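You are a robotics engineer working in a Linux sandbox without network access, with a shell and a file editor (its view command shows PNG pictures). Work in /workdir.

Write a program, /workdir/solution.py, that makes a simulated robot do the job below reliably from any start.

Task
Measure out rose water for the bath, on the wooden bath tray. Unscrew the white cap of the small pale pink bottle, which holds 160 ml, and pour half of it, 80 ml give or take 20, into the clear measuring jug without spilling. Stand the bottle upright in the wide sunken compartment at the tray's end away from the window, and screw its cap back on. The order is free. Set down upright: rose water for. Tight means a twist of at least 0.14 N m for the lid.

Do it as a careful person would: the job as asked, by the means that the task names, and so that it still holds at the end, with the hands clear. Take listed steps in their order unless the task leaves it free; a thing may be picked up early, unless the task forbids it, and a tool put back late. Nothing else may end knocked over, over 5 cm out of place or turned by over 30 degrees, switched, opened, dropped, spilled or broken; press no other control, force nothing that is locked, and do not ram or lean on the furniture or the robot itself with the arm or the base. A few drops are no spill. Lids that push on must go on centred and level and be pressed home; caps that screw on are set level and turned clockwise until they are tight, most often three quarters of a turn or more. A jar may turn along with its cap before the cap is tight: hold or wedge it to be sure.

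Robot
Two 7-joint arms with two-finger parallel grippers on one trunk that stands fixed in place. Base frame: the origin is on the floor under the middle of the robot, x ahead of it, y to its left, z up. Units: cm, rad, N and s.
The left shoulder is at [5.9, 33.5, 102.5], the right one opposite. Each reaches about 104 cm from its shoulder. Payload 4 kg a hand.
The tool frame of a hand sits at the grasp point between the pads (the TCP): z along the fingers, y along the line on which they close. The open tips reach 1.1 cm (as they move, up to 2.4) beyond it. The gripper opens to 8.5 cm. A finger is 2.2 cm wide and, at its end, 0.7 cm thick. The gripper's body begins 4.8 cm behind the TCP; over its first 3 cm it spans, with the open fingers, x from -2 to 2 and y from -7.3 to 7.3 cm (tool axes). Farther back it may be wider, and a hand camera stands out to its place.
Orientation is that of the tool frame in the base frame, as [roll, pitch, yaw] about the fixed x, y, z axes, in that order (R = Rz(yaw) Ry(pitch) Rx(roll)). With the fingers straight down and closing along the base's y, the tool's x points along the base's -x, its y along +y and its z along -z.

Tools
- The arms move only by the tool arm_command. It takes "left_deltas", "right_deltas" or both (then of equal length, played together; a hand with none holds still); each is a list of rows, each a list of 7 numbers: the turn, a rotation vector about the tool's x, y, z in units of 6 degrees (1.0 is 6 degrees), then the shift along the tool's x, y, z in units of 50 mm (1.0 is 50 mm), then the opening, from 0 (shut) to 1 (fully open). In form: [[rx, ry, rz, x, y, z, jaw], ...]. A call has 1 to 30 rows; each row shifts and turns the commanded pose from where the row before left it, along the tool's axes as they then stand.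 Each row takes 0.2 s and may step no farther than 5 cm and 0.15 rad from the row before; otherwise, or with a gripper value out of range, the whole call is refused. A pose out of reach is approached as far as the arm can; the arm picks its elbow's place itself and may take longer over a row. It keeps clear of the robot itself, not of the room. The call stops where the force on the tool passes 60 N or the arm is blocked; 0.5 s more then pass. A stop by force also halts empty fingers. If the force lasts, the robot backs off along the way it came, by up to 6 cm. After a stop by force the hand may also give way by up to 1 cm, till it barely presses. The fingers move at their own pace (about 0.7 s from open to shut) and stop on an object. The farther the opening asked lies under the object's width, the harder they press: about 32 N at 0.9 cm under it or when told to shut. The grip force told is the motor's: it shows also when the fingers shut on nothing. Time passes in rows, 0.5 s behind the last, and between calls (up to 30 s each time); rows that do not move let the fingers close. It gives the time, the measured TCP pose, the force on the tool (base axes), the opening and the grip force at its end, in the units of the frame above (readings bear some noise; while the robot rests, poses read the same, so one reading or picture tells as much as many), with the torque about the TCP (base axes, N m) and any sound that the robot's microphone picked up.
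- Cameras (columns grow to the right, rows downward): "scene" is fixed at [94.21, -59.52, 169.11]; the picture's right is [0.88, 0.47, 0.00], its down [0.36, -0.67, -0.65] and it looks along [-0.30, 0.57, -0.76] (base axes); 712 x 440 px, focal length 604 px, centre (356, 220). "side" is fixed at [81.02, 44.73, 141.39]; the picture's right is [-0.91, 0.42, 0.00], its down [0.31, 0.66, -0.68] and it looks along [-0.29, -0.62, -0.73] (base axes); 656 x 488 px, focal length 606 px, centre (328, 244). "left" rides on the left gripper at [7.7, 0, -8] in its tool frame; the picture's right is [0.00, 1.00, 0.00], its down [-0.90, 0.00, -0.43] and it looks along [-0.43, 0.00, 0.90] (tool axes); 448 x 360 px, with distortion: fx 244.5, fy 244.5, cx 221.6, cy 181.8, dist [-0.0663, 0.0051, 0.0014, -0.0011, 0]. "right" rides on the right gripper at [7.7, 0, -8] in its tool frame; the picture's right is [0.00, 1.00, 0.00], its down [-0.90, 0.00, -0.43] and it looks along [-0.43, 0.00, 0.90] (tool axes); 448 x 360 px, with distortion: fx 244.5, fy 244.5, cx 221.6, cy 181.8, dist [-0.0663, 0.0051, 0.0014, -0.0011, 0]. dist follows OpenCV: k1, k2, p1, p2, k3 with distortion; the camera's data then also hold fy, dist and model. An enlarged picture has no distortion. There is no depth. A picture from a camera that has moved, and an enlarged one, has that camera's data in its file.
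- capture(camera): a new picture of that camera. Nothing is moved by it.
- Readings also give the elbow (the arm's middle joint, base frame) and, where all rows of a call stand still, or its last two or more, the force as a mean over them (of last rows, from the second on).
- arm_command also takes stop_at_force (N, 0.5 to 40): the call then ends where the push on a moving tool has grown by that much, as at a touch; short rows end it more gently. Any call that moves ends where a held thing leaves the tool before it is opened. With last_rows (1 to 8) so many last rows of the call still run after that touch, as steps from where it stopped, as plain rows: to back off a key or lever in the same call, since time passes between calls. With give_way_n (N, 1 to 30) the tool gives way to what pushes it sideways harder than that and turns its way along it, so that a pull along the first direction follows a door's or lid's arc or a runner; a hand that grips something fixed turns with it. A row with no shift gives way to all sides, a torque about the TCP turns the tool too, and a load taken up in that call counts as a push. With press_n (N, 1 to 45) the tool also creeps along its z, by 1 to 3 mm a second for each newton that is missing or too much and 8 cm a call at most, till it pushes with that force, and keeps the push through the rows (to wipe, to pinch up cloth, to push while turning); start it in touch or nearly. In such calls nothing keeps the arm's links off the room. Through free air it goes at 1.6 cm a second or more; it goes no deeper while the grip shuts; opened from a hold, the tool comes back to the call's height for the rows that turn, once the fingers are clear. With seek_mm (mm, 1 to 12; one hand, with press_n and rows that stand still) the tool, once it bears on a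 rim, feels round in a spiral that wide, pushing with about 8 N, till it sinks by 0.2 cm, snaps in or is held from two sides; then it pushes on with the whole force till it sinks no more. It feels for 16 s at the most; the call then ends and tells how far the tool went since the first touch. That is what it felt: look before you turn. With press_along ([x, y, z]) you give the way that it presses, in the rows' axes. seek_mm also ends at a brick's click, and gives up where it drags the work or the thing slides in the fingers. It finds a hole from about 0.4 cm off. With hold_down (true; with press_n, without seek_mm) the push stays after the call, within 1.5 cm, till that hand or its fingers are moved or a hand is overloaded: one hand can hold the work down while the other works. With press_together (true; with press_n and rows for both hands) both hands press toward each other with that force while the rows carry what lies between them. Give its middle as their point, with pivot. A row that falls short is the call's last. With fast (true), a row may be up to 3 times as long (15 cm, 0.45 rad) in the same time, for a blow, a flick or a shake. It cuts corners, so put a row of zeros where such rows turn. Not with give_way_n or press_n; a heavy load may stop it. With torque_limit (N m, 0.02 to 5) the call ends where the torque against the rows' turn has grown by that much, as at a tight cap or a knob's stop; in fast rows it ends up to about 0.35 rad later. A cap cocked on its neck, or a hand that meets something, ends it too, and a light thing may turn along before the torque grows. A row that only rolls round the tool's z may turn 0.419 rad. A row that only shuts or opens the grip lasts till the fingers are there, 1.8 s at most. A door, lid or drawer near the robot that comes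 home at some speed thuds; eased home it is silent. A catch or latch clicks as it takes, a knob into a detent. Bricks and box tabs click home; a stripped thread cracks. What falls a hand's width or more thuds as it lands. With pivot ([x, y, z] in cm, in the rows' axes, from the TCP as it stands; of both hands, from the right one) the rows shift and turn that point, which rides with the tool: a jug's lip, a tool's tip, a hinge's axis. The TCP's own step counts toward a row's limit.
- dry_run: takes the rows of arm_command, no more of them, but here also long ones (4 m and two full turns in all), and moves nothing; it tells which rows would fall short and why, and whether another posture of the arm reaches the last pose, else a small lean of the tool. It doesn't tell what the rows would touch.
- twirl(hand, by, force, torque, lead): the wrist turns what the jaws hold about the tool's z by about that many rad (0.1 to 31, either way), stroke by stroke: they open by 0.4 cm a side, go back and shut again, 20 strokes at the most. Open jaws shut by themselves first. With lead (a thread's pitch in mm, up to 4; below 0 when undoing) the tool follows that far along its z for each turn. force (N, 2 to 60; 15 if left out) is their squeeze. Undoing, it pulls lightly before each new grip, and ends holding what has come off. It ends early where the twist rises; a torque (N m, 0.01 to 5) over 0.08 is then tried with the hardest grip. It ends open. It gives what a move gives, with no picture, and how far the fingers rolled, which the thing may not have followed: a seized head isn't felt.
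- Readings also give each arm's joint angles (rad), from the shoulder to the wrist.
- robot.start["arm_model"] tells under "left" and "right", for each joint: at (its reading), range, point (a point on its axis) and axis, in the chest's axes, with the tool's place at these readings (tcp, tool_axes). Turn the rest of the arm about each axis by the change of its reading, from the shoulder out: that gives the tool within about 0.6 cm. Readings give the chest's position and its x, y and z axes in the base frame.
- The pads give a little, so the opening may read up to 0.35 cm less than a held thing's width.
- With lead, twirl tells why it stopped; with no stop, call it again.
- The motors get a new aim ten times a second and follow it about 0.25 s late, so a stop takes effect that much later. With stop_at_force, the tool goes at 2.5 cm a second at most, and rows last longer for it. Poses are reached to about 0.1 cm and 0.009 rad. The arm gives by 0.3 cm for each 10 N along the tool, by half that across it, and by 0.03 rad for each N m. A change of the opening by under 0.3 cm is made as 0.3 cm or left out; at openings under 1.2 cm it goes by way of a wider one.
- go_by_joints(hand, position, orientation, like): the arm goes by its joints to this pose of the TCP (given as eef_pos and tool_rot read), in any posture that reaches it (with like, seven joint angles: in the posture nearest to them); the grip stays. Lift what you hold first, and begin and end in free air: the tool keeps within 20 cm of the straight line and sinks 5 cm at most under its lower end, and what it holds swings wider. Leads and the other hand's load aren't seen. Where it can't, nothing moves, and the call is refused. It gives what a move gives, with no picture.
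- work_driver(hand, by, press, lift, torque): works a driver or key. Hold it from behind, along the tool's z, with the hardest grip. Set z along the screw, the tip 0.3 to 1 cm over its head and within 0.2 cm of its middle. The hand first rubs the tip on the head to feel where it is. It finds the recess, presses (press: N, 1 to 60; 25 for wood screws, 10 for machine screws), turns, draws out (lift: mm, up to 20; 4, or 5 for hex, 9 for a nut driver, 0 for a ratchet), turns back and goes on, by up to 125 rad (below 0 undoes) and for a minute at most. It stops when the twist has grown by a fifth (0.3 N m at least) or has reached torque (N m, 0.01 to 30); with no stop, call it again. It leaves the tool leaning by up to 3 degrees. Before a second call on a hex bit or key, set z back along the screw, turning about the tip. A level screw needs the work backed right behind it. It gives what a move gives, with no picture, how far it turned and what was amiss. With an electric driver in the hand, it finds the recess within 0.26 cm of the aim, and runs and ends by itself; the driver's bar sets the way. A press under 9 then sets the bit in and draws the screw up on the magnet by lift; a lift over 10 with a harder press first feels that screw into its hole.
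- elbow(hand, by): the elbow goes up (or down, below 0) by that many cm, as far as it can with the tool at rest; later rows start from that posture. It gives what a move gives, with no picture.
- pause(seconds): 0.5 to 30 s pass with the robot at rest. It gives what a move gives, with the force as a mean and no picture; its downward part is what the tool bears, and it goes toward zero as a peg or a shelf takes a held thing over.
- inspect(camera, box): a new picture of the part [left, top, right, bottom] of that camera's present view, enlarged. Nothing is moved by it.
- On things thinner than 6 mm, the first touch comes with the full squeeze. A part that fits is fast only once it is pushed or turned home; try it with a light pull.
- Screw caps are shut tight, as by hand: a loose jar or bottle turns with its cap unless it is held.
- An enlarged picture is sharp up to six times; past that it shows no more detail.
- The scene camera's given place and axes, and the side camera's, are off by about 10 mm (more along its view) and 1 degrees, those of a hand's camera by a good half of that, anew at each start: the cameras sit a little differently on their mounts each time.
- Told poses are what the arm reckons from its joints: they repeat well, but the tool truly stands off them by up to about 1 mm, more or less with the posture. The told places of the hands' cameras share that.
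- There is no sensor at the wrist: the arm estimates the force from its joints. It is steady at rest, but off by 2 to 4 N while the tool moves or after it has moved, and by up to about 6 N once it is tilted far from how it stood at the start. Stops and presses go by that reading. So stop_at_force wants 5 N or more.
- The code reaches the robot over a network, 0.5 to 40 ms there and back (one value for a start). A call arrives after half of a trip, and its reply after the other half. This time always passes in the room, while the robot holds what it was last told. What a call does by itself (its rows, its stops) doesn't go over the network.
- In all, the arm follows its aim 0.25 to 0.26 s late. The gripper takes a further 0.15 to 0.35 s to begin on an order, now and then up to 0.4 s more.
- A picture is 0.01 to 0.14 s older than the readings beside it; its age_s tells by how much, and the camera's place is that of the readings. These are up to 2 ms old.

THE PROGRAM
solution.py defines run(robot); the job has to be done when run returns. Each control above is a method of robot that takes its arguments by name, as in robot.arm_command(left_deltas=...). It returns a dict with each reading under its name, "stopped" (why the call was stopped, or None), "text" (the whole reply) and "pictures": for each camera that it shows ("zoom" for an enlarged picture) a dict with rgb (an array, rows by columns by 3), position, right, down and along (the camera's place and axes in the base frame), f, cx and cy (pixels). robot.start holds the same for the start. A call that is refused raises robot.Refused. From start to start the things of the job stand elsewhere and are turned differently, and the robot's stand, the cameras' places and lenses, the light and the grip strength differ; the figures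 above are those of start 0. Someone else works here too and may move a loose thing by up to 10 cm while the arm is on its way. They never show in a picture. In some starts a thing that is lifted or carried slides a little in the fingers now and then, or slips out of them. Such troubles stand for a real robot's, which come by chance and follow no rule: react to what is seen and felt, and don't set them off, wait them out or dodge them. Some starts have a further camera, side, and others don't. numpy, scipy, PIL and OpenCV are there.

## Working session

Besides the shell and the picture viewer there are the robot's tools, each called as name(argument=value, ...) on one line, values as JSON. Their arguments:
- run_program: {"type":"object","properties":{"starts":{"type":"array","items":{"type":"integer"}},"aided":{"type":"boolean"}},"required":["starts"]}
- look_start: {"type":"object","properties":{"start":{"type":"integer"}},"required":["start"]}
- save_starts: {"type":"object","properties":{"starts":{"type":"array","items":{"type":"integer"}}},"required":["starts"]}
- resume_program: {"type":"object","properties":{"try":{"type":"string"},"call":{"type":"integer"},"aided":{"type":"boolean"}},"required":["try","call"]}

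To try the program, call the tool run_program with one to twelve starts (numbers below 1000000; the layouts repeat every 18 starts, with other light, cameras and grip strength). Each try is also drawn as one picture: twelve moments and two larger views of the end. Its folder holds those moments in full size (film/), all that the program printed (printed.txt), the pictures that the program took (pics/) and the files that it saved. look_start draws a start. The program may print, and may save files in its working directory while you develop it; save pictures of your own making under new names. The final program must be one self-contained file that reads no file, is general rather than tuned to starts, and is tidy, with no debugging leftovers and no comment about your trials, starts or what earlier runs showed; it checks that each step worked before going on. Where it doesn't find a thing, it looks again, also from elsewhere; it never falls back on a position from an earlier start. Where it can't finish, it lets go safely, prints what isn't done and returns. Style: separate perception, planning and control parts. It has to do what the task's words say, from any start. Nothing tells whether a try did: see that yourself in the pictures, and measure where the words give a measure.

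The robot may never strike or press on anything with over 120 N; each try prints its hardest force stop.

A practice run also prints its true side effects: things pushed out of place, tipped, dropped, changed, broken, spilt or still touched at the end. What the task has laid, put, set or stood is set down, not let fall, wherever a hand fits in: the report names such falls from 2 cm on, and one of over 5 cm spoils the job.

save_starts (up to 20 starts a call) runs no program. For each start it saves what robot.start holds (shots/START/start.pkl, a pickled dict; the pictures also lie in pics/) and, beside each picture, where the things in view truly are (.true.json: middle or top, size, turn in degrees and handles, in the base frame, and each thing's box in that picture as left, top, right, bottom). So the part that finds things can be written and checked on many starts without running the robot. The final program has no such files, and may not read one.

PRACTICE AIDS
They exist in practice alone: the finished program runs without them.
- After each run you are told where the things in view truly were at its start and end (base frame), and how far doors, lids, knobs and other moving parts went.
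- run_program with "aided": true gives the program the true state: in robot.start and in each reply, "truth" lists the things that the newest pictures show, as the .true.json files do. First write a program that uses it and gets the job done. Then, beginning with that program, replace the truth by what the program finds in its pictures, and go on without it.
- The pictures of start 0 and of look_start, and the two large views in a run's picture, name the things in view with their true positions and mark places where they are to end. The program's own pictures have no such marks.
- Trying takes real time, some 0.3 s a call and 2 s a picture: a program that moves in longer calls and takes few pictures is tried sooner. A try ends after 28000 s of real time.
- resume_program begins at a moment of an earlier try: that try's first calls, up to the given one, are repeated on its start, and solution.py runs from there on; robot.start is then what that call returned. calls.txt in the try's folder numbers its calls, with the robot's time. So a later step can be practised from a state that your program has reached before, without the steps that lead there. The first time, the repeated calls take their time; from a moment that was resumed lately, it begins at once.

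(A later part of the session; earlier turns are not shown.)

```bash
cd /workdir; sed -n 1,520p solution.py
```

```text
"""Pours half of the rose water into the measuring jug and stands the closed bottle in the tray's end compartment.

The right hand holds the bottle from the side and the left hand works the cap from above. Things are found by
matching their outlines in the hand cameras' pictures. Units: cm, rad, N and ml; places are in the base frame.
"""

from dataclasses import dataclass, field, replace

import cv2
import numpy as np
from scipy.optimize import least_squares
from scipy.spatial.transform import Rotation

UP = np.array([0.0, 0.0, 1.0])

# The job
FULL_ML = 160.0
POUR_ML = 80.0
ALLOWED_ML = 20.0
CAP_TORQUE = 0.3

# The bottle; heights are counted from its foot
BOTTLE_RADIUS = 2.4
LABEL_EDGES = (3.2, 9.0)
RING_HEIGHT = 13.0
LIP_HEIGHT = 14.8
CAP_HEIGHT = 15.1
BORE_HEIGHTS = (0.3, 9.6, 10.3, 12.6, LIP_HEIGHT)
BORE_RADII = (2.26, 2.26, 2.2, 1.0, 1.0)
SETTLING_TILT = np.radians(10)
THREAD_LEAD_MM = 3.0
THREAD_TURN = 1.5 * np.pi
BOTTLE_WIDTHS = (1.5, 4.95)
BODY_WIDTHS = (4.3, 4.95)
CAP_WIDTHS = (2.3, 3.1)

# The jug and the tray
JUG_HEIGHT = 11.6
JUG_RADIUS = 4.75
BOARD_HEIGHT = 1.8
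COMPARTMENT_HALF_LENGTH = 3.6
COMPARTMENT_HALF_WIDTH = 8.5

# The hands
FULL_OPENING = 8.5
CAMERA_PLACE = np.array([7.7, 0.0, -8.0])
CAMERA_SIGHT = np.array([-0.43, 0.0, 0.903])
GRIP_HEIGHT = 7.7
GRIP_PITCH = np.radians(7)
WORK_AZIMUTH = np.radians(30)
BODY_OPENING = 6.6
CAP_OPENING = 4.8
CAP_GRIP_DEPTH = 0.85
STANDOFF = 12.0
CARRY_HEIGHT = BOARD_HEIGHT + 2.0

# Joint angles of the left arm that leave its wrist room to roll: over the cap, and watching the jug
CAP_POSTURE = (0.3, 1.0, -0.3, 1.0, 0.3, 1.2, 2.0)
WATCH_POSTURE = (-0.1, 1.0, -0.5, 1.0, 0.5, 1.3, -2.3)


class Unfinished(Exception):
    """A step failed and could not be put right."""


def unit(vectors):
    return vectors / (np.linalg.norm(vectors, axis=-1, keepdims=True) + 1e-12)


def turn(vector):
    return Rotation.from_rotvec(vector).as_matrix()


def heading(azimuth):
    return np.array([np.cos(azimuth), np.sin(azimuth), 0.0])


def flat(vector):
    return vector * np.array([1.0, 1.0, 0.0])


# ======================================================================================================
# Perception
# ======================================================================================================


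class View:
    """One picture with its camera; `mount` corrects the told place (cm and rad, in the camera's axes)."""

    def __init__(self, picture, mount=np.zeros(6)):
        self.rgb = picture["rgb"]
        self.focal = np.array([picture["f"], picture.get("fy", picture["f"])])
        self.centre = np.array([picture["cx"], picture["cy"]]) - 0.5
        self.dist = np.array(picture.get("dist", np.zeros(5)), float)
        self.told_position = np.array(picture["position"], float)
        told = np.column_stack([picture["right"], picture["down"], picture["along"]])
        self.told_axes = Rotation.from_matrix(told).as_matrix()
        self.remount(mount)
        self._slopes = {}

    def remount(self, mount):
        self.position = self.told_position + self.told_axes @ mount[:3]
        self.axes = self.told_axes @ turn(mount[3:])

    def project(self, points):
        local = (points - self.position) @ self.axes
        depth = np.maximum(local[..., 2], 0.5)
        x, y = local[..., 0] / depth, local[..., 1] / depth
        k1, k2, p1, p2, _ = self.dist
        r2 = np.minimum(x * x + y * y, 2.5)
        gain = 1 + k1 * r2 + k2 * r2 * r2
        bent = np.stack([x * gain + 2 * p1 * x * y + p2 * (r2 + 2 * x * x),
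                         y * gain + p1 * (r2 + 2 * y * y) + 2 * p2 * x * y], -1)
        return bent * self.focal + self.centre

    def camera_rays(self, pixels):
        matrix = np.array([[self.focal[0], 0, self.centre[0]], [0, self.focal[1], self.centre[1]], [0, 0, 1]])
        ideal = cv2.undistortPoints(np.asarray(pixels, float).reshape(-1, 1, 2), matrix, self.dist)[:, 0]
        return unit(np.column_stack([ideal, np.ones(len(ideal))]))

    def slopes(self, blur):
        """Change of log colour across one blur width: rows x columns x (3 along u, 3 along v)."""
        if blur not in self._slopes:
            floor = np.float32(0.08 * np.percentile(self.rgb, 95) + 0.1)
            image = cv2.GaussianBlur(np.log(self.rgb.astype(np.float32) + floor), (0, 0), blur)
            along_v, along_u = np.gradient(image, axis=(0, 1))
            self._slopes[blur] = np.concatenate([along_u, along_v], -1) * np.float32(2.5 * np.hypot(blur, 0.7))
        return self._slopes[blur]

    def steps(self, points, tangents, blur):
        """The change of log colour across a line, toward its left, and along it, at each of its points."""
        pixels = self.project(points)
        ahead = unit(self.project(points + 0.02 * tangents) - pixels).astype(np.float32)
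        slopes = sample(self.slopes(blur), pixels)
        return (slopes[..., :3] * ahead[..., 1:] - slopes[..., 3:] * ahead[..., :1],
                slopes[..., :3] * ahead[..., :1] + slopes[..., 3:] * ahead[..., 1:])

    def edge_support(self, points, tangents, sides, blur, knee):
        """0 to 1 for each outline point. sides: 1 if the line's left is brighter, -1 if darker, 0 if either."""
        across, along = self.steps(points, tangents, blur)
        step = np.where(sides == 0, np.sqrt((across ** 2).mean(-1)), sides * across.mean(-1))
        step = np.maximum(step - np.sqrt((along ** 2).mean(-1)), 0)
        return step / (step + knee)


def sample(image, pixels):
    """Bilinear values at the pixels; zero outside the picture."""
    rows, columns = image.shape[:2]
    u, v = pixels[..., 0], pixels[..., 1]
    inside = (u >= 0) & (v >= 0) & (u < columns - 1) & (v < rows - 1)
    u, v = np.where(inside, u, 0), np.where(inside, v, 0)
    i, j = v.astype(int), u.astype(int)
    a, b = (v - i).astype(np.float32)[..., None], (u - j).astype(np.float32)[..., None]
    top = image[i, j] * (1 - b) + image[i, j + 1] * b
    bottom = image[i + 1, j] * (1 - b) + image[i + 1, j + 1] * b
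    return (top * (1 - a) + bottom * a) * inside[..., None]


def landmarks(view):
    """Rays to the picture's distinct spots and their descriptors, leaving out the hand's own open fingers."""
    grey = cv2.cvtColor(view.rgb, cv2.COLOR_RGB2GRAY).astype(np.float32)
    grey = (255 * np.sqrt(grey / (np.percentile(grey, 99.5) + 1)).clip(0, 1)).astype(np.uint8)
    rows, columns = grey.shape
    mask = np.full(grey.shape, 255, np.uint8)
    finger = np.array([[0, 0.75], [0.245, 0.54], [0.37, 0.6], [0.335, 1], [0, 1]])
    for corners in (finger, finger * [-1, 1] + [1, 0]):
        cv2.fillPoly(mask, [np.int32(corners * [columns, rows])], 0)
    mask[int(0.93 * rows):] = 0
    detector = cv2.SIFT_create(1500, contrastThreshold=0.012, enable_precise_upscale=True)
    spots, descriptors = detector.detectAndCompute(grey, mask)
    if len(spots) < 2:
        return None
    rays = view.camera_rays([spot.pt for spot in spots])
    return rays, np.sqrt(descriptors / descriptors.sum(1, keepdims=True))


def ray_gap(first, second, first_rays, second_rays):
    """The angle by which each pair of rays from two views misses each other."""
    baseline = second.position - first.position
    second_rays = second_rays @ second.axes.T
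    first_normals, second_normals = np.cross(baseline, first_rays @ first.axes.T), np.cross(baseline, second_rays)
    size = np.sqrt((first_normals ** 2).sum(1) + (second_normals ** 2).sum(1)) + 1e-9
    return (first_normals * second_rays).sum(1) / size


def calibrate_mount(views):
    """How a hand camera truly sits on its mount: rays to the same spots must meet. Corrects the views too."""
    seen = [(view, *marks) for view in views if (marks := landmarks(view))]
    pairs = []
    for index, (first, first_rays, first_marks) in enumerate(seen):
        for second, second_rays, second_marks in seen[:index]:
            likeness = first_marks @ second_marks.T
            partner = likeness.argmax(1)
            unlike = np.sqrt(np.maximum(2 - 2 * np.partition(likeness, -2, axis=1)[:, -2:], 0))
            good = (likeness.argmax(0)[partner] == np.arange(len(partner))) & (unlike[:, 1] < 0.85 * unlike[:, 0])
            good &= np.abs(ray_gap(first, second, first_rays, second_rays[partner])) < 0.06
            pairs.append((first, second, first_rays[good], second_rays[partner[good]]))
    spread = np.array([1, 1, 1, 0.02, 0.02, 0.02])

    def residuals(mount, noise):
        for view in views:
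            view.remount(mount)
        gaps = np.concatenate([ray_gap(*pair) for pair in pairs] + [np.zeros(1)]) / noise
        return np.concatenate([np.sign(gaps) * np.sqrt(np.log1p(gaps ** 2)), mount / spread])

    mount = np.zeros(6)
    for noise in (0.02, 0.008, 0.003, 0.0015):
        mount = least_squares(residuals, mount, args=(noise,), x_scale=spread).x
    for view in views:
        view.remount(mount)
    return mount


@dataclass
class RoundOutline:
    """The outline of a round thing; a guess is the point of its axis at height 0.

    arcs: (height, radius, first and last degree from the side that faces the eye, points, side)
    walls: (lower height and radius, upper height and radius, points, side)
    knee: the step in log brightness that counts as half an edge
    enough: the support from which the thing counts as seen
    lean: the turn from upright to how it stands
    """

    arcs: list
    walls: list
    knee: float
    enough: float
    lean: np.ndarray = field(default_factory=lambda: np.eye(3))

    def __call__(self, guesses, eye):
        sight = (eye - guesses) @ self.lean
        distance = np.linalg.norm(sight[:, :2], axis=1, keepdims=True) + 1e-6
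        front = (flat(sight) / distance)[:, None]
        flank = np.cross(UP, front)
        points, tangents, sides = [], [], []

        def add(height, radius, angle, forward, rise, spread, side):
            outward = np.cos(angle)[..., None] * front + np.sin(angle)[..., None] * flank
            points.append(height[..., None] * UP + radius[..., None] * outward)
            tangents.append(forward * np.cross(UP, outward) + rise * UP + spread * outward)
            sides.append(np.full(len(height), side))

        for height, radius, first, last, count, side in self.arcs:
            angle = np.radians(spaced(first, last, count))
            add(np.full(count, height), np.full(count, radius), angle[None], 1, 0, 0, side)
        for (low, low_radius), (high, high_radius), count, side in self.walls:
            flare = (high_radius - low_radius) / (high - low)
            height, radius = spaced(low, high, count), spaced(low_radius, high_radius, count)
            angle = np.arccos(np.clip((radius + flare * (sight[:, 2:] - height)) / distance, -1, 1))
            for sense in (1, -1):
                add(height, radius, sense * angle, 0, sense, sense * flare, side)
        points, tangents = (np.concatenate(vectors, 1) @ self.lean.T for vectors in (points, tangents))
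        return guesses[:, None] + points, tangents, np.concatenate(sides)


@dataclass
class SwingingOutline:
    """A round outline that swings about a pivot; a guess is its offset from the pivot when upright, and the angle."""

    outline: RoundOutline
    pivot: np.ndarray
    hinge: np.ndarray

    def __post_init__(self):
        self.knee, self.enough = self.outline.knee, self.outline.enough

    def __call__(self, guesses, eye):
        back = turn(-guesses[:, 3:] * self.hinge)
        points, tangents, sides = self.outline(guesses[:, :3], back @ (eye - self.pivot))
        return self.pivot + points @ back, tangents @ back, sides


@dataclass
class StraightOutline:
    """The outline of a level thing with straight edges; a guess is its origin and its yaw.

    edges: (degrees that it faces, distance from the origin, first and last cm along it, points, side,
            its height as seen from within, and as seen from without)
    """

    edges: list
    knee: float
    enough: float

    def __call__(self, guesses, eye):
        points, tangents, sides = [], [], []
        for facing, distance, first, last, count, side, from_within, from_without in self.edges:
            yaw = guesses[:, 3] + np.radians(facing)
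            outward = np.column_stack([np.cos(yaw), np.sin(yaw), np.zeros(len(yaw))])
            forward = np.cross(UP, outward)[:, None]
            middle = guesses[:, :3] + distance * outward
            outside = ((eye - middle) * outward).sum(1, keepdims=True) > 0
            middle = middle + UP * np.where(outside, from_without, from_within)
            points.append(middle[:, None] + spaced(first, last, count)[:, None] * forward)
            tangents.append(np.repeat(forward, count, 1))
            sides.append(np.full(count, side))
        return np.concatenate(points, 1), np.concatenate(tangents, 1), np.concatenate(sides)


# The tray's origin is the middle of the compartment's floor; the jug's is its foot; the cap's is its top.
TRAY_RIM = [(-90, 11.45, -8.5, 20, 16, -1, 2.5, -1), (90, 11.45, -20, 8.5, 16, -1, 2.5, -1),
            (180, 8.7, -11.4, 11.4, 16, -1, 2.5, -1)]
TRAY_BARS = [(180, 7.55, -10, 10, 10, -1, 2.5, 2.5), (180, 5.2, -9, 9, 10, 1, 2.5, 2.5),
             (180, 4.1, -9, 9, 10, -1, 2.5, 2.5)]
TRAY_AFAR = StraightOutline(TRAY_RIM, knee=0.4, enough=0.42)
TRAY = StraightOutline(TRAY_RIM + TRAY_BARS, knee=0.3, enough=0.38)
JUG = RoundOutline([(JUG_HEIGHT, JUG_RADIUS, 0, 360, 32, 0), (0.2, 3.8, -80, 80, 12, 1)],
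                   [((0.5, 3.85), (11.4, JUG_RADIUS), 10, 0)], knee=0.15, enough=0.42)
CAP_AFAR = RoundOutline([(0, 1.38, 90, 270, 14, 1), (-1.6, 1.4, -80, 80, 10, 1)],
                        [((-1.5, 1.4), (-0.1, 1.4), 2, 1)], knee=0.25, enough=0.35)
RING_AFAR = RoundOutline([(0, 1.39, 0, 360, 24, 1), (0.1, 1.1, -90, 90, 10, -1)], [], knee=0.2, enough=0.35)
CAP = RoundOutline([(-0.03, 1.35, 95, 265, 16, 0), (-1.6, 1.36, -80, 80, 14, 1), (-2.1, 1.39, -70, 70, 12, 1)],
                   [((-1.5, 1.38), (-0.15, 1.38), 8, 0)], knee=0.15, enough=0.45)
CAP_AT_ANY_LEAN = RoundOutline([(-0.03, 1.35, 90, 270, 16, 1), (-0.1, 1.36, -80, 80, 16, 1),
                                (-1.6, 1.36, -60, 60, 6, 1), (-2.1, 1.39, -50, 50, 4, 1)],
                               [((-1.5, 1.38), (-0.15, 1.38), 3, 1)], knee=0.1, enough=0.42)
RING = RoundOutline([(-0.1, 1.39, -85, 85, 20, 1), (0.05, 1.39, 85, 125, 4, 1), (0.05, 1.39, -125, -85, 4, 1),
                     (0.1, 1.13, -75, 75, 12, -1)],
                    [((0.3, 1.1), (1.7, 1.1), 4, 0), ((-2.5, 2.3), (-0.5, 1.22), 6, 0)], knee=0.12, enough=0.4)


def spaced(first, last, count):
    return first + (last - first) * (np.arange(count) + 0.5) / count


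def lattice(counts):
    """All whole-number points that lie no farther from zero than the counts."""
    lines = [np.arange(-count, count + 1.0) for count in np.floor(np.asarray(counts) + 1e-6)]
    return np.stack(np.meshgrid(*lines, indexing="ij"), -1).reshape(-1, len(lines))


def support(views, outline, guesses, blur):
    """The mean edge support of each guess over all views."""
    scores = np.zeros(len(guesses))
    for first in range(0, len(guesses), 1500):
        part = slice(first, first + 1500)
        for view in views:
            scores[part] += view.edge_support(*outline(guesses[part], view.position), blur, outline.knee).mean(1)
    return scores / len(views)


def search(views, outline, centre, reach, grain, axes, blurs=(2, 1)):
    """The best supported place of an outline in a box, or None if even that is too weak.

    The box has the half sizes `reach` along `axes`. Guesses are spread over it in the steps that are the columns
    of `grain`; the leading ones then climb to their summits, in a blurred picture first and a sharp one last.
    """
    def score(cells, blur):
        offsets = cells @ grain.T
        inside = (np.abs(offsets) <= np.add(reach, 1e-6)).all(1)
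        scores = np.full(len(cells), -1.0)
        scores[inside] = support(views, outline, centre + offsets[inside] @ axes.T, blur)
        return scores

    def climb(cell, size, blur):
        moves = lattice(np.ones(len(cell)))
        for stride in size / np.array([1, 2, 4, 8]):
            for _ in range(8):
                scores = score(cell + stride * moves, blur)
                if scores.max() <= scores[len(moves) // 2]:
                    break
                cell = cell + stride * moves[scores.argmax()]
        return cell, scores.max()

    cells = lattice(np.abs(np.linalg.inv(grain)) @ reach)
    coarse = score(cells, blurs[0])
    summits = []
    while len(summits) < 6 and coarse.max() >= 0:
        cell = cells[coarse.argmax()]
        coarse[(np.abs(cells - cell) <= 2).all(1)] = -1
        summits.append(climb(climb(cell, 0.5, blurs[0])[0], 0.25, blurs[1]))
    cell, best = max(summits, key=lambda summit: summit[1])
    return centre + axes @ grain @ cell if best >= outline.enough else None


@dataclass
class Tray:
    """The tray's end compartment: the middle of its floor, and the way that the tray runs."""

    centre: np.ndarray
    yaw: float

    @property
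    def axes(self):
        return turn(self.yaw * UP)

    def point(self, along, across, height=0.0):
        return self.centre + self.axes @ np.array([along, across, height])

    def local(self, point):
        return (point - self.centre) @ self.axes

    def sunken_at(self, point):
        along, across, _ = np.abs(self.local(point))
        return along < COMPARTMENT_HALF_LENGTH - 1.2 and across < COMPARTMENT_HALF_WIDTH - 1.2

    def ground_under(self, point):
        along, across, _ = self.local(point)
        return self.point(along, across, 0 if abs(along) < COMPARTMENT_HALF_LENGTH else BOARD_HEIGHT)


def find_tray_afar(views):
    """The tray's near end, roughly, anywhere within the arms' reach ahead of the robot."""
    found = search(views, TRAY_AFAR, np.array([66.0, 0, 57, 0]), [24, 24, 4, 0.25],
                   np.diag([1.5, 1.5, 3, 0.08]), np.eye(4), blurs=(4, 2))
    return None if found is None else Tray(found[:3], found[3])


def find_tray(views, rough):
    found = search(views, TRAY, np.append(rough.centre, rough.yaw), [3, 2.1, 3, 0.06],
                   np.diag([0.5, 0.7, 1, 0.03]), np.eye(4))
    return None if found is None else Tray(found[:3], found[3])


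def find_jug(views, tray):
    """The foot of the jug, anywhere on the tray's near part."""
    return search(views, JUG, tray.point(12, 0, BOARD_HEIGHT), [18, 12, 1.2], np.diag([0.6, 0.6, 1]), tray.axes)


def shows_jug(view, foot, enough):
    """Whether a single view shows the jug within 2 cm of its place."""
    found = search([view], replace(JUG, enough=enough), foot, [2, 2, 0.9], np.diag([0.6, 0.6, 0.9]), np.eye(3))
    return found is not None


def find_bottle(views, tray, closed):
    """The foot of the standing bottle, anywhere on the tray's near part, going by its cap or its neck ring."""
    outline, height = (CAP_AFAR, CAP_HEIGHT) if closed else (RING_AFAR, RING_HEIGHT)
    centre = tray.point(10, 0, height + BOARD_HEIGHT / 2)
    found = search(views, outline, centre, [18, 12, 2.0], np.diag([0.5, 0.5, BOARD_HEIGHT / 2]), tray.axes)
    return None if found is None else found - height * UP


def find_close_by(view, outline, expected, reach):
    """A small thing in one close view; `reach` is how far it may be off: away from the eye, sideways and up."""
    sight = expected - view.position
    distance = np.linalg.norm(sight)
    away = unit(flat(sight))
    axes = np.column_stack([away, np.cross(UP, away), UP])
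    along, sideways = sight @ axes / distance, np.array([0.0, 1.0, 0.0])
    fine = 3 * distance / view.focal[0]
    coarse = min(0.7 * fine * distance, 0.6)
    grain = np.column_stack([coarse * along, fine * sideways, fine * np.cross(along, sideways)])
    return search([view], outline, expected, reach, grain, axes, blurs=(2.5, 1))


def find_swung_bottle(view, pads, hinge):
    """The foot and the axis of a closed bottle that has slid down and swung about the pads' line; or None."""
    axes = np.eye(4)
    axes[:3, :3] = np.column_stack([np.cross(hinge, UP), hinge, UP])
    centre = axes @ np.array([0.2, 0, CAP_HEIGHT - GRIP_HEIGHT - 1.4, 0.15])
    found = search([view], SwingingOutline(CAP_AT_ANY_LEAN, pads, hinge), centre, [1.0, 0.3, 2.0, 0.5],
                   np.diag([0.25, 0.15, 0.2, 0.06]), axes, blurs=(3, 1.5))
    if found is None:
        return None
    swing = turn(found[3] * hinge)
    return pads + swing @ (found[:3] - CAP_HEIGHT * UP), swing[:, 2]


def find_level(view, foot):
    """How high the liquid stands in the upright bottle, or None: its far edge is an arc with a calm disc under it.

    An arc counts by the median change of colour on each fifth of it, which passes over the label's print.
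    """
    def edge(height):
        arc = RoundOutline([(height, np.interp(height, BORE_HEIGHTS, BORE_RADII), 115, 245, 60, 0)], [], 0.06, 0)
        across, _ = view.steps(*arc(foot[None], view.position)[:2], blur=0.9)
        step = np.sqrt((np.median(across.reshape(5, -1, 3), 1) ** 2).mean(-1))
        return (step / (step + arc.knee)).mean()

    heights = np.arange(1.5, RING_HEIGHT - 1.2, 0.05)
    edges = np.array([edge(height) for height in heights])
    scores = np.array([edges[i] - edges[i - 28:i - 6].mean() if i >= 28 else 0 for i in range(len(heights))])
    scores[np.abs(heights[:, None] - LABEL_EDGES).min(1) < 0.35] = 0
    level = heights[scores.argmax()]
    rival = scores[np.abs(heights - level) > 0.5].max()
    return level if scores.max() > max(rival + 0.07, 0.33) else None


# ======================================================================================================
# Planning
# ======================================================================================================


class ArmModel:
    """The kinematics of one arm, used to choose postures and to keep within reach."""

    def __init__(self, start, side):
        model = start["arm_model"][side]
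        chest_axes, chest = np.array(start["chest axes"]).T, np.array(start["chest position"])
        self.rest, self.ranges = np.array(model["at"]), np.array(model["range"])
        self.points = np.array(model["point"]) @ chest_axes.T + chest
        self.pivots = unit(np.array(model["axis"]) @ chest_axes.T)
        self.tcp = chest_axes @ np.array(model["tcp"]) + chest
        self.tool_axes = chest_axes @ np.array(model["tool_axes"]).T
        self.shoulder, elbow, wrist = self.points[[1, 3, 5]]
        self.span = np.linalg.norm(elbow - self.shoulder) + np.linalg.norm(wrist - elbow)
        self.hand_length = np.linalg.norm(self.tcp - wrist)

    def forward(self, joints):
        """The tool's position and axes, and each joint's point and axis."""
        axes, shift, points, pivots = np.eye(3), np.zeros(3), [], []
        for point, pivot, angle in zip(self.points, self.pivots, joints - self.rest):
            points.append(axes @ point + shift)
            pivots.append(axes @ pivot)
            axes = axes @ turn(pivot * angle)
            shift = points[-1] - axes @ point
        return axes @ self.tcp + shift, axes @ self.tool_axes, np.array(points), np.array(pivots)

    def posture(self, position, axes, seed):
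        """Joint angles for a pose, near the seed and with the elbow high in front of the shoulder."""
        elbow = self.shoulder + [24, 0, 38]
        joints = np.array(seed, float)
        for _ in range(120):
            tcp, tool_axes, points, pivots = self.forward(joints)
            error = np.append((position - tcp) / 30, Rotation.from_matrix(axes @ tool_axes.T).as_rotvec())
            jacobian = np.vstack([np.cross(pivots, tcp - points).T / 30, pivots.T])
            lifting = np.append(np.cross(pivots[:3], points[3] - points[:3]) @ (elbow - points[3]) / 900, np.zeros(4))
            change = jacobian.T @ np.linalg.solve(jacobian @ jacobian.T + 1e-4 * np.eye(6), error)
```

```bash
cd /workdir; sed -n 520,940p solution.py
```

```text
            change = jacobian.T @ np.linalg.solve(jacobian @ jacobian.T + 1e-4 * np.eye(6), error)
            change += 0.3 * (lifting - np.linalg.pinv(jacobian) @ jacobian @ lifting)
            joints = np.clip(joints + change / max(1, 5 * np.abs(change).max()), *self.ranges.T)
        return joints

    def slack(self, position, fingers):
        """How much farther the wrist could reach with the TCP here and the fingers pointing that way."""
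        return self.span - np.linalg.norm(position - self.hand_length * fingers - self.shoulder)


def side_axes(azimuth, pitch=GRIP_PITCH):
    """Tool axes with the fingers along the azimuth, dipped by the pitch, and the camera on top."""
    fingers = np.cos(pitch) * heading(azimuth) - np.sin(pitch) * UP
    closing = heading(azimuth - np.pi / 2)
    return np.column_stack([np.cross(closing, fingers), closing, fingers])


def down_axes(azimuth):
    """Tool axes with the fingers straight down and the camera toward the azimuth."""
    return side_axes(azimuth, np.pi / 2)


def tipping(direction, angle):
    """The turn that tips an upright thing toward a level direction."""
    return turn(angle * np.cross(UP, direction))


def aimed(axes, target, distance):
    """The pose with these axes from which the hand's camera looks at the target."""
    return target - axes @ (distance * CAMERA_SIGHT + CAMERA_PLACE), axes


def survey_poses(tray):
    """Views for the right hand: four round the tray's near end, two elsewhere that tell the scale, and a low one."""
    camera_dip = np.arctan2(-CAMERA_SIGHT[0], CAMERA_SIGHT[2])
    views = ((0, 88, 40, 9, -2), (70, 80, 38, 9, -2), (45, 62, 38, 9, -2), (5, 58, 36, 9, -2),
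             (10, 66, 40, 11, -16), (15, 48, 50, 33, 0), (28, 45, 35, 9, -2))
    return [aimed(side_axes(tray.yaw + np.radians(azimuth), np.radians(dip) - camera_dip),
                  tray.point(along, across, 3), distance) for azimuth, dip, distance, along, across in views]


def jug_watch_pose(jug, azimuth):
    """Where the left hand waits with the cap: clear of the pour, its camera on the jug."""
    axes = tipping(heading(azimuth), -np.radians(30)) @ down_axes(azimuth + np.pi)
    return aimed(axes, jug + (JUG_HEIGHT + 8) * UP, 33)


def jug_clearance(places, azimuths, opening, jug):
    """The gap between the jug and the bottle with the right hand round it, for each place and azimuth."""
    pad = opening / 2
    flank = np.array([(1.6, pad + 0.8), (-1, pad + 1.3), (-3, pad + 2.4), (-5, 7.3), (-8, 7.3), (-14, 4.5)])
    hand = np.vstack([flank, flank * [1, -1]])
    to_jug = (jug - places)[..., :2]
    ahead = to_jug[..., 0] * np.cos(azimuths) + to_jug[..., 1] * np.sin(azimuths)
    aside = to_jug[..., 1] * np.cos(azimuths) - to_jug[..., 0] * np.sin(azimuths)
    to_hand = np.hypot(ahead[..., None] - hand[:, 0], aside[..., None] - hand[:, 1]).min(-1)
    return np.minimum(to_hand, np.hypot(ahead, aside) - BOTTLE_RADIUS) - JUG_RADIUS


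def grasp_azimuth(foot, jug):
    """The way to come at the bottle: clear of the jug, and else as near to the working azimuth as can be."""
    def cost(azimuth):
        run_in = foot - np.arange(0, 13)[:, None] * heading(azimuth)
        return 2 * abs(azimuth - WORK_AZIMUTH) - min(jug_clearance(run_in, azimuth, BODY_OPENING, jug).min(), 1.5)

    return min(np.radians(np.arange(5, 51, 5)), key=cost)


def carry_route(start, azimuth, end, tray, jug):
    """Places and azimuths that take the bottle round the jug; None where there is no room beside it."""
    share = np.linspace(0, 1, 9)
    azimuths = np.append(np.full(len(share), azimuth), azimuth + share * (WORK_AZIMUTH - azimuth))

    def through(corner):
        return np.vstack([start + share[:, None] * (corner - start), corner + share[:, None] * (end - corner)])

    def clearance(places):
        return jug_clearance(places, azimuths, 2 * BOTTLE_RADIUS, jug)

    def cost(places):
        length = np.linalg.norm(np.diff(places, axis=0), axis=1).sum()
        return length + 5 * (np.maximum(3 - clearance(places), 0) ** 2).sum()

    corners = [tray.point(along, across) for along in range(-2, 13, 2) for across in range(-8, 9, 2)]
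    places = min((through(corner) for corner in corners), key=cost)
    return list(zip(places, azimuths)) if clearance(places).min() > 0 else None


def in_legs(route, length):
    """The route's stops in groups that each cover about the length."""
    places = np.array([place for place, _ in route])
    covered = np.append(0, np.linalg.norm(np.diff(places, axis=0), axis=1).cumsum())
    numbers = covered * np.ceil(covered[-1] / length) // (covered[-1] + 0.01)
    return [[stop for stop, own in zip(route, numbers) if own == number] for number in np.unique(numbers)]


def standing_spot(tray, jug, left_arm):
    """A place in the compartment that the left hand reaches, and the turn by which the bottle must lean for it."""
    def plan(across):
        spot = tray.point(-0.2, across)
        inward = unit(flat(left_arm.shoulder - spot))
        for angle in np.radians(np.arange(0, 8.1, 0.5)):
            lean = tipping(inward, angle)
            if left_arm.slack(spot + lean[:, 2] * (CAP_HEIGHT + 4), -lean[:, 2]) > 1.3:
                break
        crowding = max(2 - jug_clearance(spot, WORK_AZIMUTH, BODY_OPENING, jug), 0)
        return np.degrees(angle) + 0.05 * abs(across) + 10 * crowding, spot, lean

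    return min(map(plan, np.linspace(-5, 5, 11)), key=lambda choice: choice[0])[1:]


def firm_place(tray, foot):
    """The nearest place where the bottle stands with its whole foot, on the board or else in the compartment."""
    along, across, _ = tray.local(foot)
    if along > COMPARTMENT_HALF_LENGTH + BOTTLE_RADIUS:
        return tray.ground_under(foot)
    return tray.point(np.clip(along, -0.4, 0.4), np.clip(across, -5.3, 5.3))


def free_place(tray, things, shoulder):
    """A place on the tray's near end where a hand that leans toward the shoulder stays far from the things."""
    def room(place):
        hand = place + np.array([[0], [4], [10]]) * unit(flat(shoulder - place))
        return min((np.linalg.norm(flat(hand - thing), axis=1) - [3, 7, 7]).min() for thing in things)

    places = [tray.ground_under(tray.point(along, across)) for along in (0, 7) for across in (-6.5, 0, 6.5)]
    return max(places, key=room)


def liquid_below(tilt, surface):
    """The ml inside the tilted bottle that lie under a level plane `surface` cm above the middle of its foot."""
    heights = spaced(BORE_HEIGHTS[0], LIP_HEIGHT, 290)
    radii = np.interp(heights, BORE_HEIGHTS, BORE_RADII)
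    chord = np.clip((surface - heights * np.cos(tilt)) / (radii * max(np.sin(tilt), 1e-6)), -1, 1)
    areas = radii ** 2 * (np.pi - np.arccos(chord) + chord * np.sqrt(1 - chord ** 2))
    return areas.sum() * (heights[1] - heights[0])


def pour_tilt(keep):
    """The tilt at which the stream dies down with `keep` ml left, standing a little above the lip."""
    tilts = np.radians(np.arange(100, 55, -0.25))
    kept = [liquid_below(tilt, LIP_HEIGHT * np.cos(tilt) - BORE_RADII[-1] * np.sin(tilt) + 0.3) for tilt in tilts]
    return np.interp(keep, kept, tilts)


def pour_pose(jug, tilt, held_foot, held_axis):
    """The right hand's pose at one tilt of the pour; the bottle's foot and axis are given in the tool's axes."""
    azimuth = np.radians(20)
    toward = heading(azimuth + np.pi / 2)
    upright = side_axes(azimuth, np.arctan2(-held_axis[2], held_axis[0]))
    lip = held_foot + LIP_HEIGHT * held_axis + BORE_RADII[-1] * toward @ upright
    back = np.interp(np.degrees(tilt), [0, 40, 60], [8, 4, 1.8])
    above = np.interp(np.degrees(tilt), [0, 40, 60, 75, 90], [16.3, 11, 7, 4.5, 3])
    axes = tipping(toward, tilt) @ upright
    return jug - back * toward + (JUG_HEIGHT + above) * UP - axes @ lip, axes


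# ======================================================================================================
# Control
# ======================================================================================================


class Hand:
    """One arm with its gripper and camera."""

    def __init__(self, robot, side):
        self.robot, self.side = robot, side
        self.model = ArmModel(robot.start, side)
        self.opening = FULL_OPENING
        self.mount = np.zeros(6)
        self.note(robot.start)
        self.start_pose = self.position, self.axes

    def note(self, reply):
        self.position = np.array(reply[self.side + "_eef_pos"], float)
        self.axes = Rotation.from_euler("xyz", reply[self.side + "_tool_rot"]).as_matrix()
        self.width = reply[self.side + "_width"]
        self.joints = reply[self.side + "_joint angles"]
        return reply

    def local(self, point):
        return (point - self.position) @ self.axes

    def world(self, point):
        return self.position + self.axes @ point

    def holds(self, widths):
        return self.opening == 0 and widths[0] < self.width < widths[1]

    def follow(self, poses, **options):
        """Passes through the poses, one in each row. Returns why it was stopped, or None."""
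        for first in range(0, len(poses), 30):
            position, axes, rows = self.position, self.axes, []
            for next_position, next_axes in poses[first:first + 30]:
                twist = Rotation.from_matrix(axes.T @ next_axes).as_rotvec() / np.radians(6)
                shift = (next_position - position) @ axes / 5
                rows.append([float(value) for value in (*twist, *shift, self.opening / FULL_OPENING)])
                position, axes = next_position, next_axes
            reply = self.note(self.robot.arm_command(**{self.side + "_deltas": rows}, **options))
            if reply["stopped"]:
                return reply["stopped"]
        return None

    def travel(self, corners, step=2.0, **options):
        """Goes along straight lines from pose to pose. Returns why it was stopped, or None."""
        poses = [(self.position, self.axes)]
        for position, axes in corners:
            start, start_axes = poses[-1]
            twist = Rotation.from_matrix(start_axes.T @ axes).as_rotvec()
            count = int(np.ceil(max(np.linalg.norm(position - start) / step, np.linalg.norm(twist) / 0.12, 1)))
            poses += [(start + share * (position - start), start_axes @ turn(share * twist))
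                      for share in np.arange(1, count + 1) / count]
        return self.follow(poses[1:], **options)

    def shift(self, vector, step=2.0):
        """Goes by a vector, or as far as it can. Returns why it was stopped, or None."""
        return self.travel([(self.position + vector, self.axes)], step)

    def move(self, position, axes=None, step=2.0):
        """Goes straight to a pose through free air."""
        stopped = self.travel([(position, self.axes if axes is None else axes)], step)
        if stopped or np.linalg.norm(self.position - position) > 1.0:
            raise Unfinished(f"the {self.side} hand did not get where it was sent ({stopped or 'out of reach'})")

    def swing(self, position, axes, seed):
        """Goes to a pose by the joints, in a posture like the seed; False if no way is found, even from higher up."""
        goal = {"position": position.tolist(), "orientation": Rotation.from_matrix(axes).as_euler("xyz").tolist(),
                "like": self.model.posture(position, axes, seed).tolist()}
        for _ in range(4):
            try:
                stopped = self.note(self.robot.go_by_joints(hand=self.side, **goal))["stopped"]
            except self.robot.Refused:
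                self.shift(2 * UP)
                continue
            if stopped:
                raise Unfinished(f"the {self.side} arm was stopped on its way ({stopped})")
            return True
        return False

    def hop(self, position, axes, seed):
        """Swings to a pose high above the tray; goes there straight if there is no way by the joints."""
        if not self.swing(position, axes, seed):
            self.move(position, axes)

    def feel_toward(self, position):
        """Creeps toward a position; True if it touched something on the way."""
        return self.travel([(position, self.axes)], step=0.2, stop_at_force=6) is not None

    def stay(self, rows, **options):
        return self.follow([(self.position, self.axes)] * rows, **options)

    def grip(self, opening):
        self.opening = opening
        self.stay(1)

    def twirl(self, sense, **options):
        """Turns the cap along its thread till something ends that. Returns the angle and why it ended, or None."""
        rolled = 0.0
        for _ in range(3):
            reply = self.note(self.robot.twirl(hand=self.side, by=7.0 * sense, lead=THREAD_LEAD_MM * sense, **options))
            self.opening = 0 if self.width < CAP_WIDTHS[1] else CAP_OPENING
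            rolled += reply["fingers rolled"]
            if reply["stopped"]:
                break
        return abs(rolled), reply["stopped"] or ""

    def look(self):
        return View(self.robot.capture(camera=self.side)["pictures"][self.side], self.mount)

    def zoom(self, point, half_height):
        """An enlarged picture of what lies round a point; the hand's first picture serves to frame it."""
        first = View(self.robot.start["pictures"][self.side], self.mount)
        point = self.start_pose[0] + self.start_pose[1] @ self.local(point)
        size = np.array(first.rgb.shape[1::-1], float)
        half = min(half_height * first.focal[0] / np.linalg.norm(point - first.position) / size[1], 0.5) * size
        middle = np.clip(first.project(point), half, size - half)
        box = [int(value) for value in (*(middle - half), *(middle + half))]
        return View(self.robot.inspect(camera=self.side, box=box)["pictures"]["zoom"], self.mount)

    def find(self, outline, expected, reach):
        """Looks for a small thing near where it is expected; returns its place, or None."""
        return find_close_by(self.zoom(expected, max(reach[1:]) + 2.8), outline, expected, reach)


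class Scene:
    """Where the tray and the jug are, as the right hand's camera finds them."""

    def __init__(self, hand):
        self.hand = hand
        self.tray = self.jug = None
        self.jug_rechecked = False

    def survey(self):
        """Finds the tray and the jug, calibrating the camera on the way; returns the bottle's foot."""
        pictures = self.hand.robot.start["pictures"]
        first = View(pictures["right"])
        rough = find_tray_afar([first, View(pictures["left"])]) or self.look_round_for_tray()
        for _ in range(3):
            views = self.look_from_all_sides(rough)
            self.hand.mount = calibrate_mount([first] + views)
            self.tray = find_tray(views[:4], rough)
            if self.tray:
                return self.find_things(True, views)
            rough = find_tray_afar(views[:4]) or self.look_round_for_tray()
        raise Unfinished("the tray's end compartment was not found")

    def swing(self, position, axes):
        return self.hand.swing(position, axes, [0.2, 1.0, -0.1, 1.5, 0.0, -0.9 - 1.2 * axes[2, 2], 0.1])

    def look_round_for_tray(self):
        for across in (-10, 5, -22):
            self.swing(*aimed(side_axes(0, np.radians(60)), np.array([68.0, across, 58]), 50))
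            rough = find_tray_afar([self.hand.look()])
            if rough:
                return rough
        raise Unfinished("the bath tray was not found")

    def look_from_all_sides(self, tray):
        """One view for each survey pose; where a pose can't be reached, the hand looks from where it is."""
        views = []
        for pose in survey_poses(tray):
            arrived = self.swing(*pose)
            views.append(self.hand.look())
        if not arrived:
            raise Unfinished("the right arm found no way to the tray's side")
        return views

    def find_things(self, closed, views=None):
        """Finds the jug and returns the bottle's foot; what isn't in these views is looked for in new ones."""
        for _ in range(3):
            if views is None:
                self.hand.move(*survey_poses(self.tray)[-1])
                views = self.look_from_all_sides(self.tray)
            jug, foot = find_jug(views[:4], self.tray), find_bottle(views[:4], self.tray, closed)
            if jug is not None and foot is not None:
                self.jug_rechecked = self.jug is not None and np.linalg.norm(jug - self.jug) < 0.8
                self.jug = jug
                return foot
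            views = None
        raise Unfinished(f"the {'jug' if jug is None else 'bottle'} was not found standing on the tray")

    def jug_in_doubt(self, hand, enough):
        """True if a glance doesn't show the jug in its place, unless a survey has just borne that place out."""
        borne_out, self.jug_rechecked = self.jug_rechecked, False
        return not borne_out and not shows_jug(hand.look(), self.jug, enough)


class Bottle:
    """The bottle, as the right hand finds, holds and moves it."""

    def __init__(self, hand, scene):
        self.hand, self.scene = hand, scene
        self.closed = True
        self.foot = None
        self.held_foot = self.held_axis = None
        self.swung = False
        self.lean = np.eye(3)

    @property
    def held(self):
        """Whether the fingers have the bottle at all, be it only by its shoulder or its neck."""
        return self.hand.holds(BOTTLE_WIDTHS)

    @property
    def held_by_body(self):
        return self.hand.holds(BODY_WIDTHS)

    @property
    def tilt(self):
        return np.arccos(np.clip(UP @ self.hand.axes @ self.held_axis, -1, 1))

    def point(self, height):
        """A point on the axis of the held bottle."""
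        return self.hand.world(self.held_foot + height * self.held_axis)

    def upright_axes(self, azimuth=None):
        """The tool's axes that hold the bottle upright, with the fingers toward the azimuth, or as they point now."""
        if azimuth is None:
            azimuth = np.arctan2(self.hand.axes[1, 2], self.hand.axes[0, 2])
        return side_axes(azimuth, max(np.arctan2(-self.held_axis[2], self.held_axis[0]), 0))

    def sight(self, foot, reach):
        """Looks for the cap or the neck ring of a bottle that is expected at `foot`; True if it is seen."""
        outline, height = (CAP, CAP_HEIGHT) if self.closed else (RING, RING_HEIGHT)
        found = self.hand.find(replace(outline, lean=self.lean), foot + height * self.lean[:, 2], reach)
        self.foot = foot if found is None else found - height * self.lean[:, 2]
        return found is not None

    def sight_standing(self, reach, tolerance):
        """Looks for the bottle on the tray; True if it stands within the tolerance of where it was."""
        expected = self.scene.tray.ground_under(self.foot)
        return self.sight(expected, [reach, reach, 1.2]) and np.linalg.norm(self.foot - expected) < tolerance

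    def sight_held(self):
        """Looks how the bottle sits in the fingers; False if it is gone, unseen, or has slid or swung far."""
        expected = self.foot = self.point(0)
        if self.held and not self.held_by_body:
            self.hand.stay(3)  # the fingers may still be shutting
        if not self.held:
            return False
        seen = self.held_by_body and not self.swung and self.sight(expected, [1.5, 0.4, 2.6])
        if not seen or np.linalg.norm(flat(self.foot - expected)) > 1.1:
            self.sight_slipped(self.foot)
        self.held_foot = self.hand.local(self.foot)
        return seen and np.linalg.norm(self.foot + GRIP_HEIGHT * UP - self.hand.position) < 1.2

    def sight_slipped(self, guess):
        """Looks for a bottle that has swung about the pads or hangs low between them."""
        pads, hinge = self.hand.position, unit(flat(self.hand.axes[:, 1]))
        if self.closed and self.held_by_body and (found := find_swung_bottle(self.hand.look(), pads, hinge)):
            self.foot, self.held_axis, self.swung = found[0], found[1] @ self.hand.axes, True
        elif not self.sight(pads + 0.5 * np.cross(UP, hinge) - 11.8 * UP, [2.0, 0.4, 4.2]) and self.held_by_body:
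            self.foot = guess

    def read_level(self):
        """How high the liquid stands in the held bottle, looking also from farther back; None if that isn't seen."""
        def look():
            return find_level(self.hand.zoom(self.foot + 8 * UP, 5.0), self.foot)

        level = look()
        if level is None:
```

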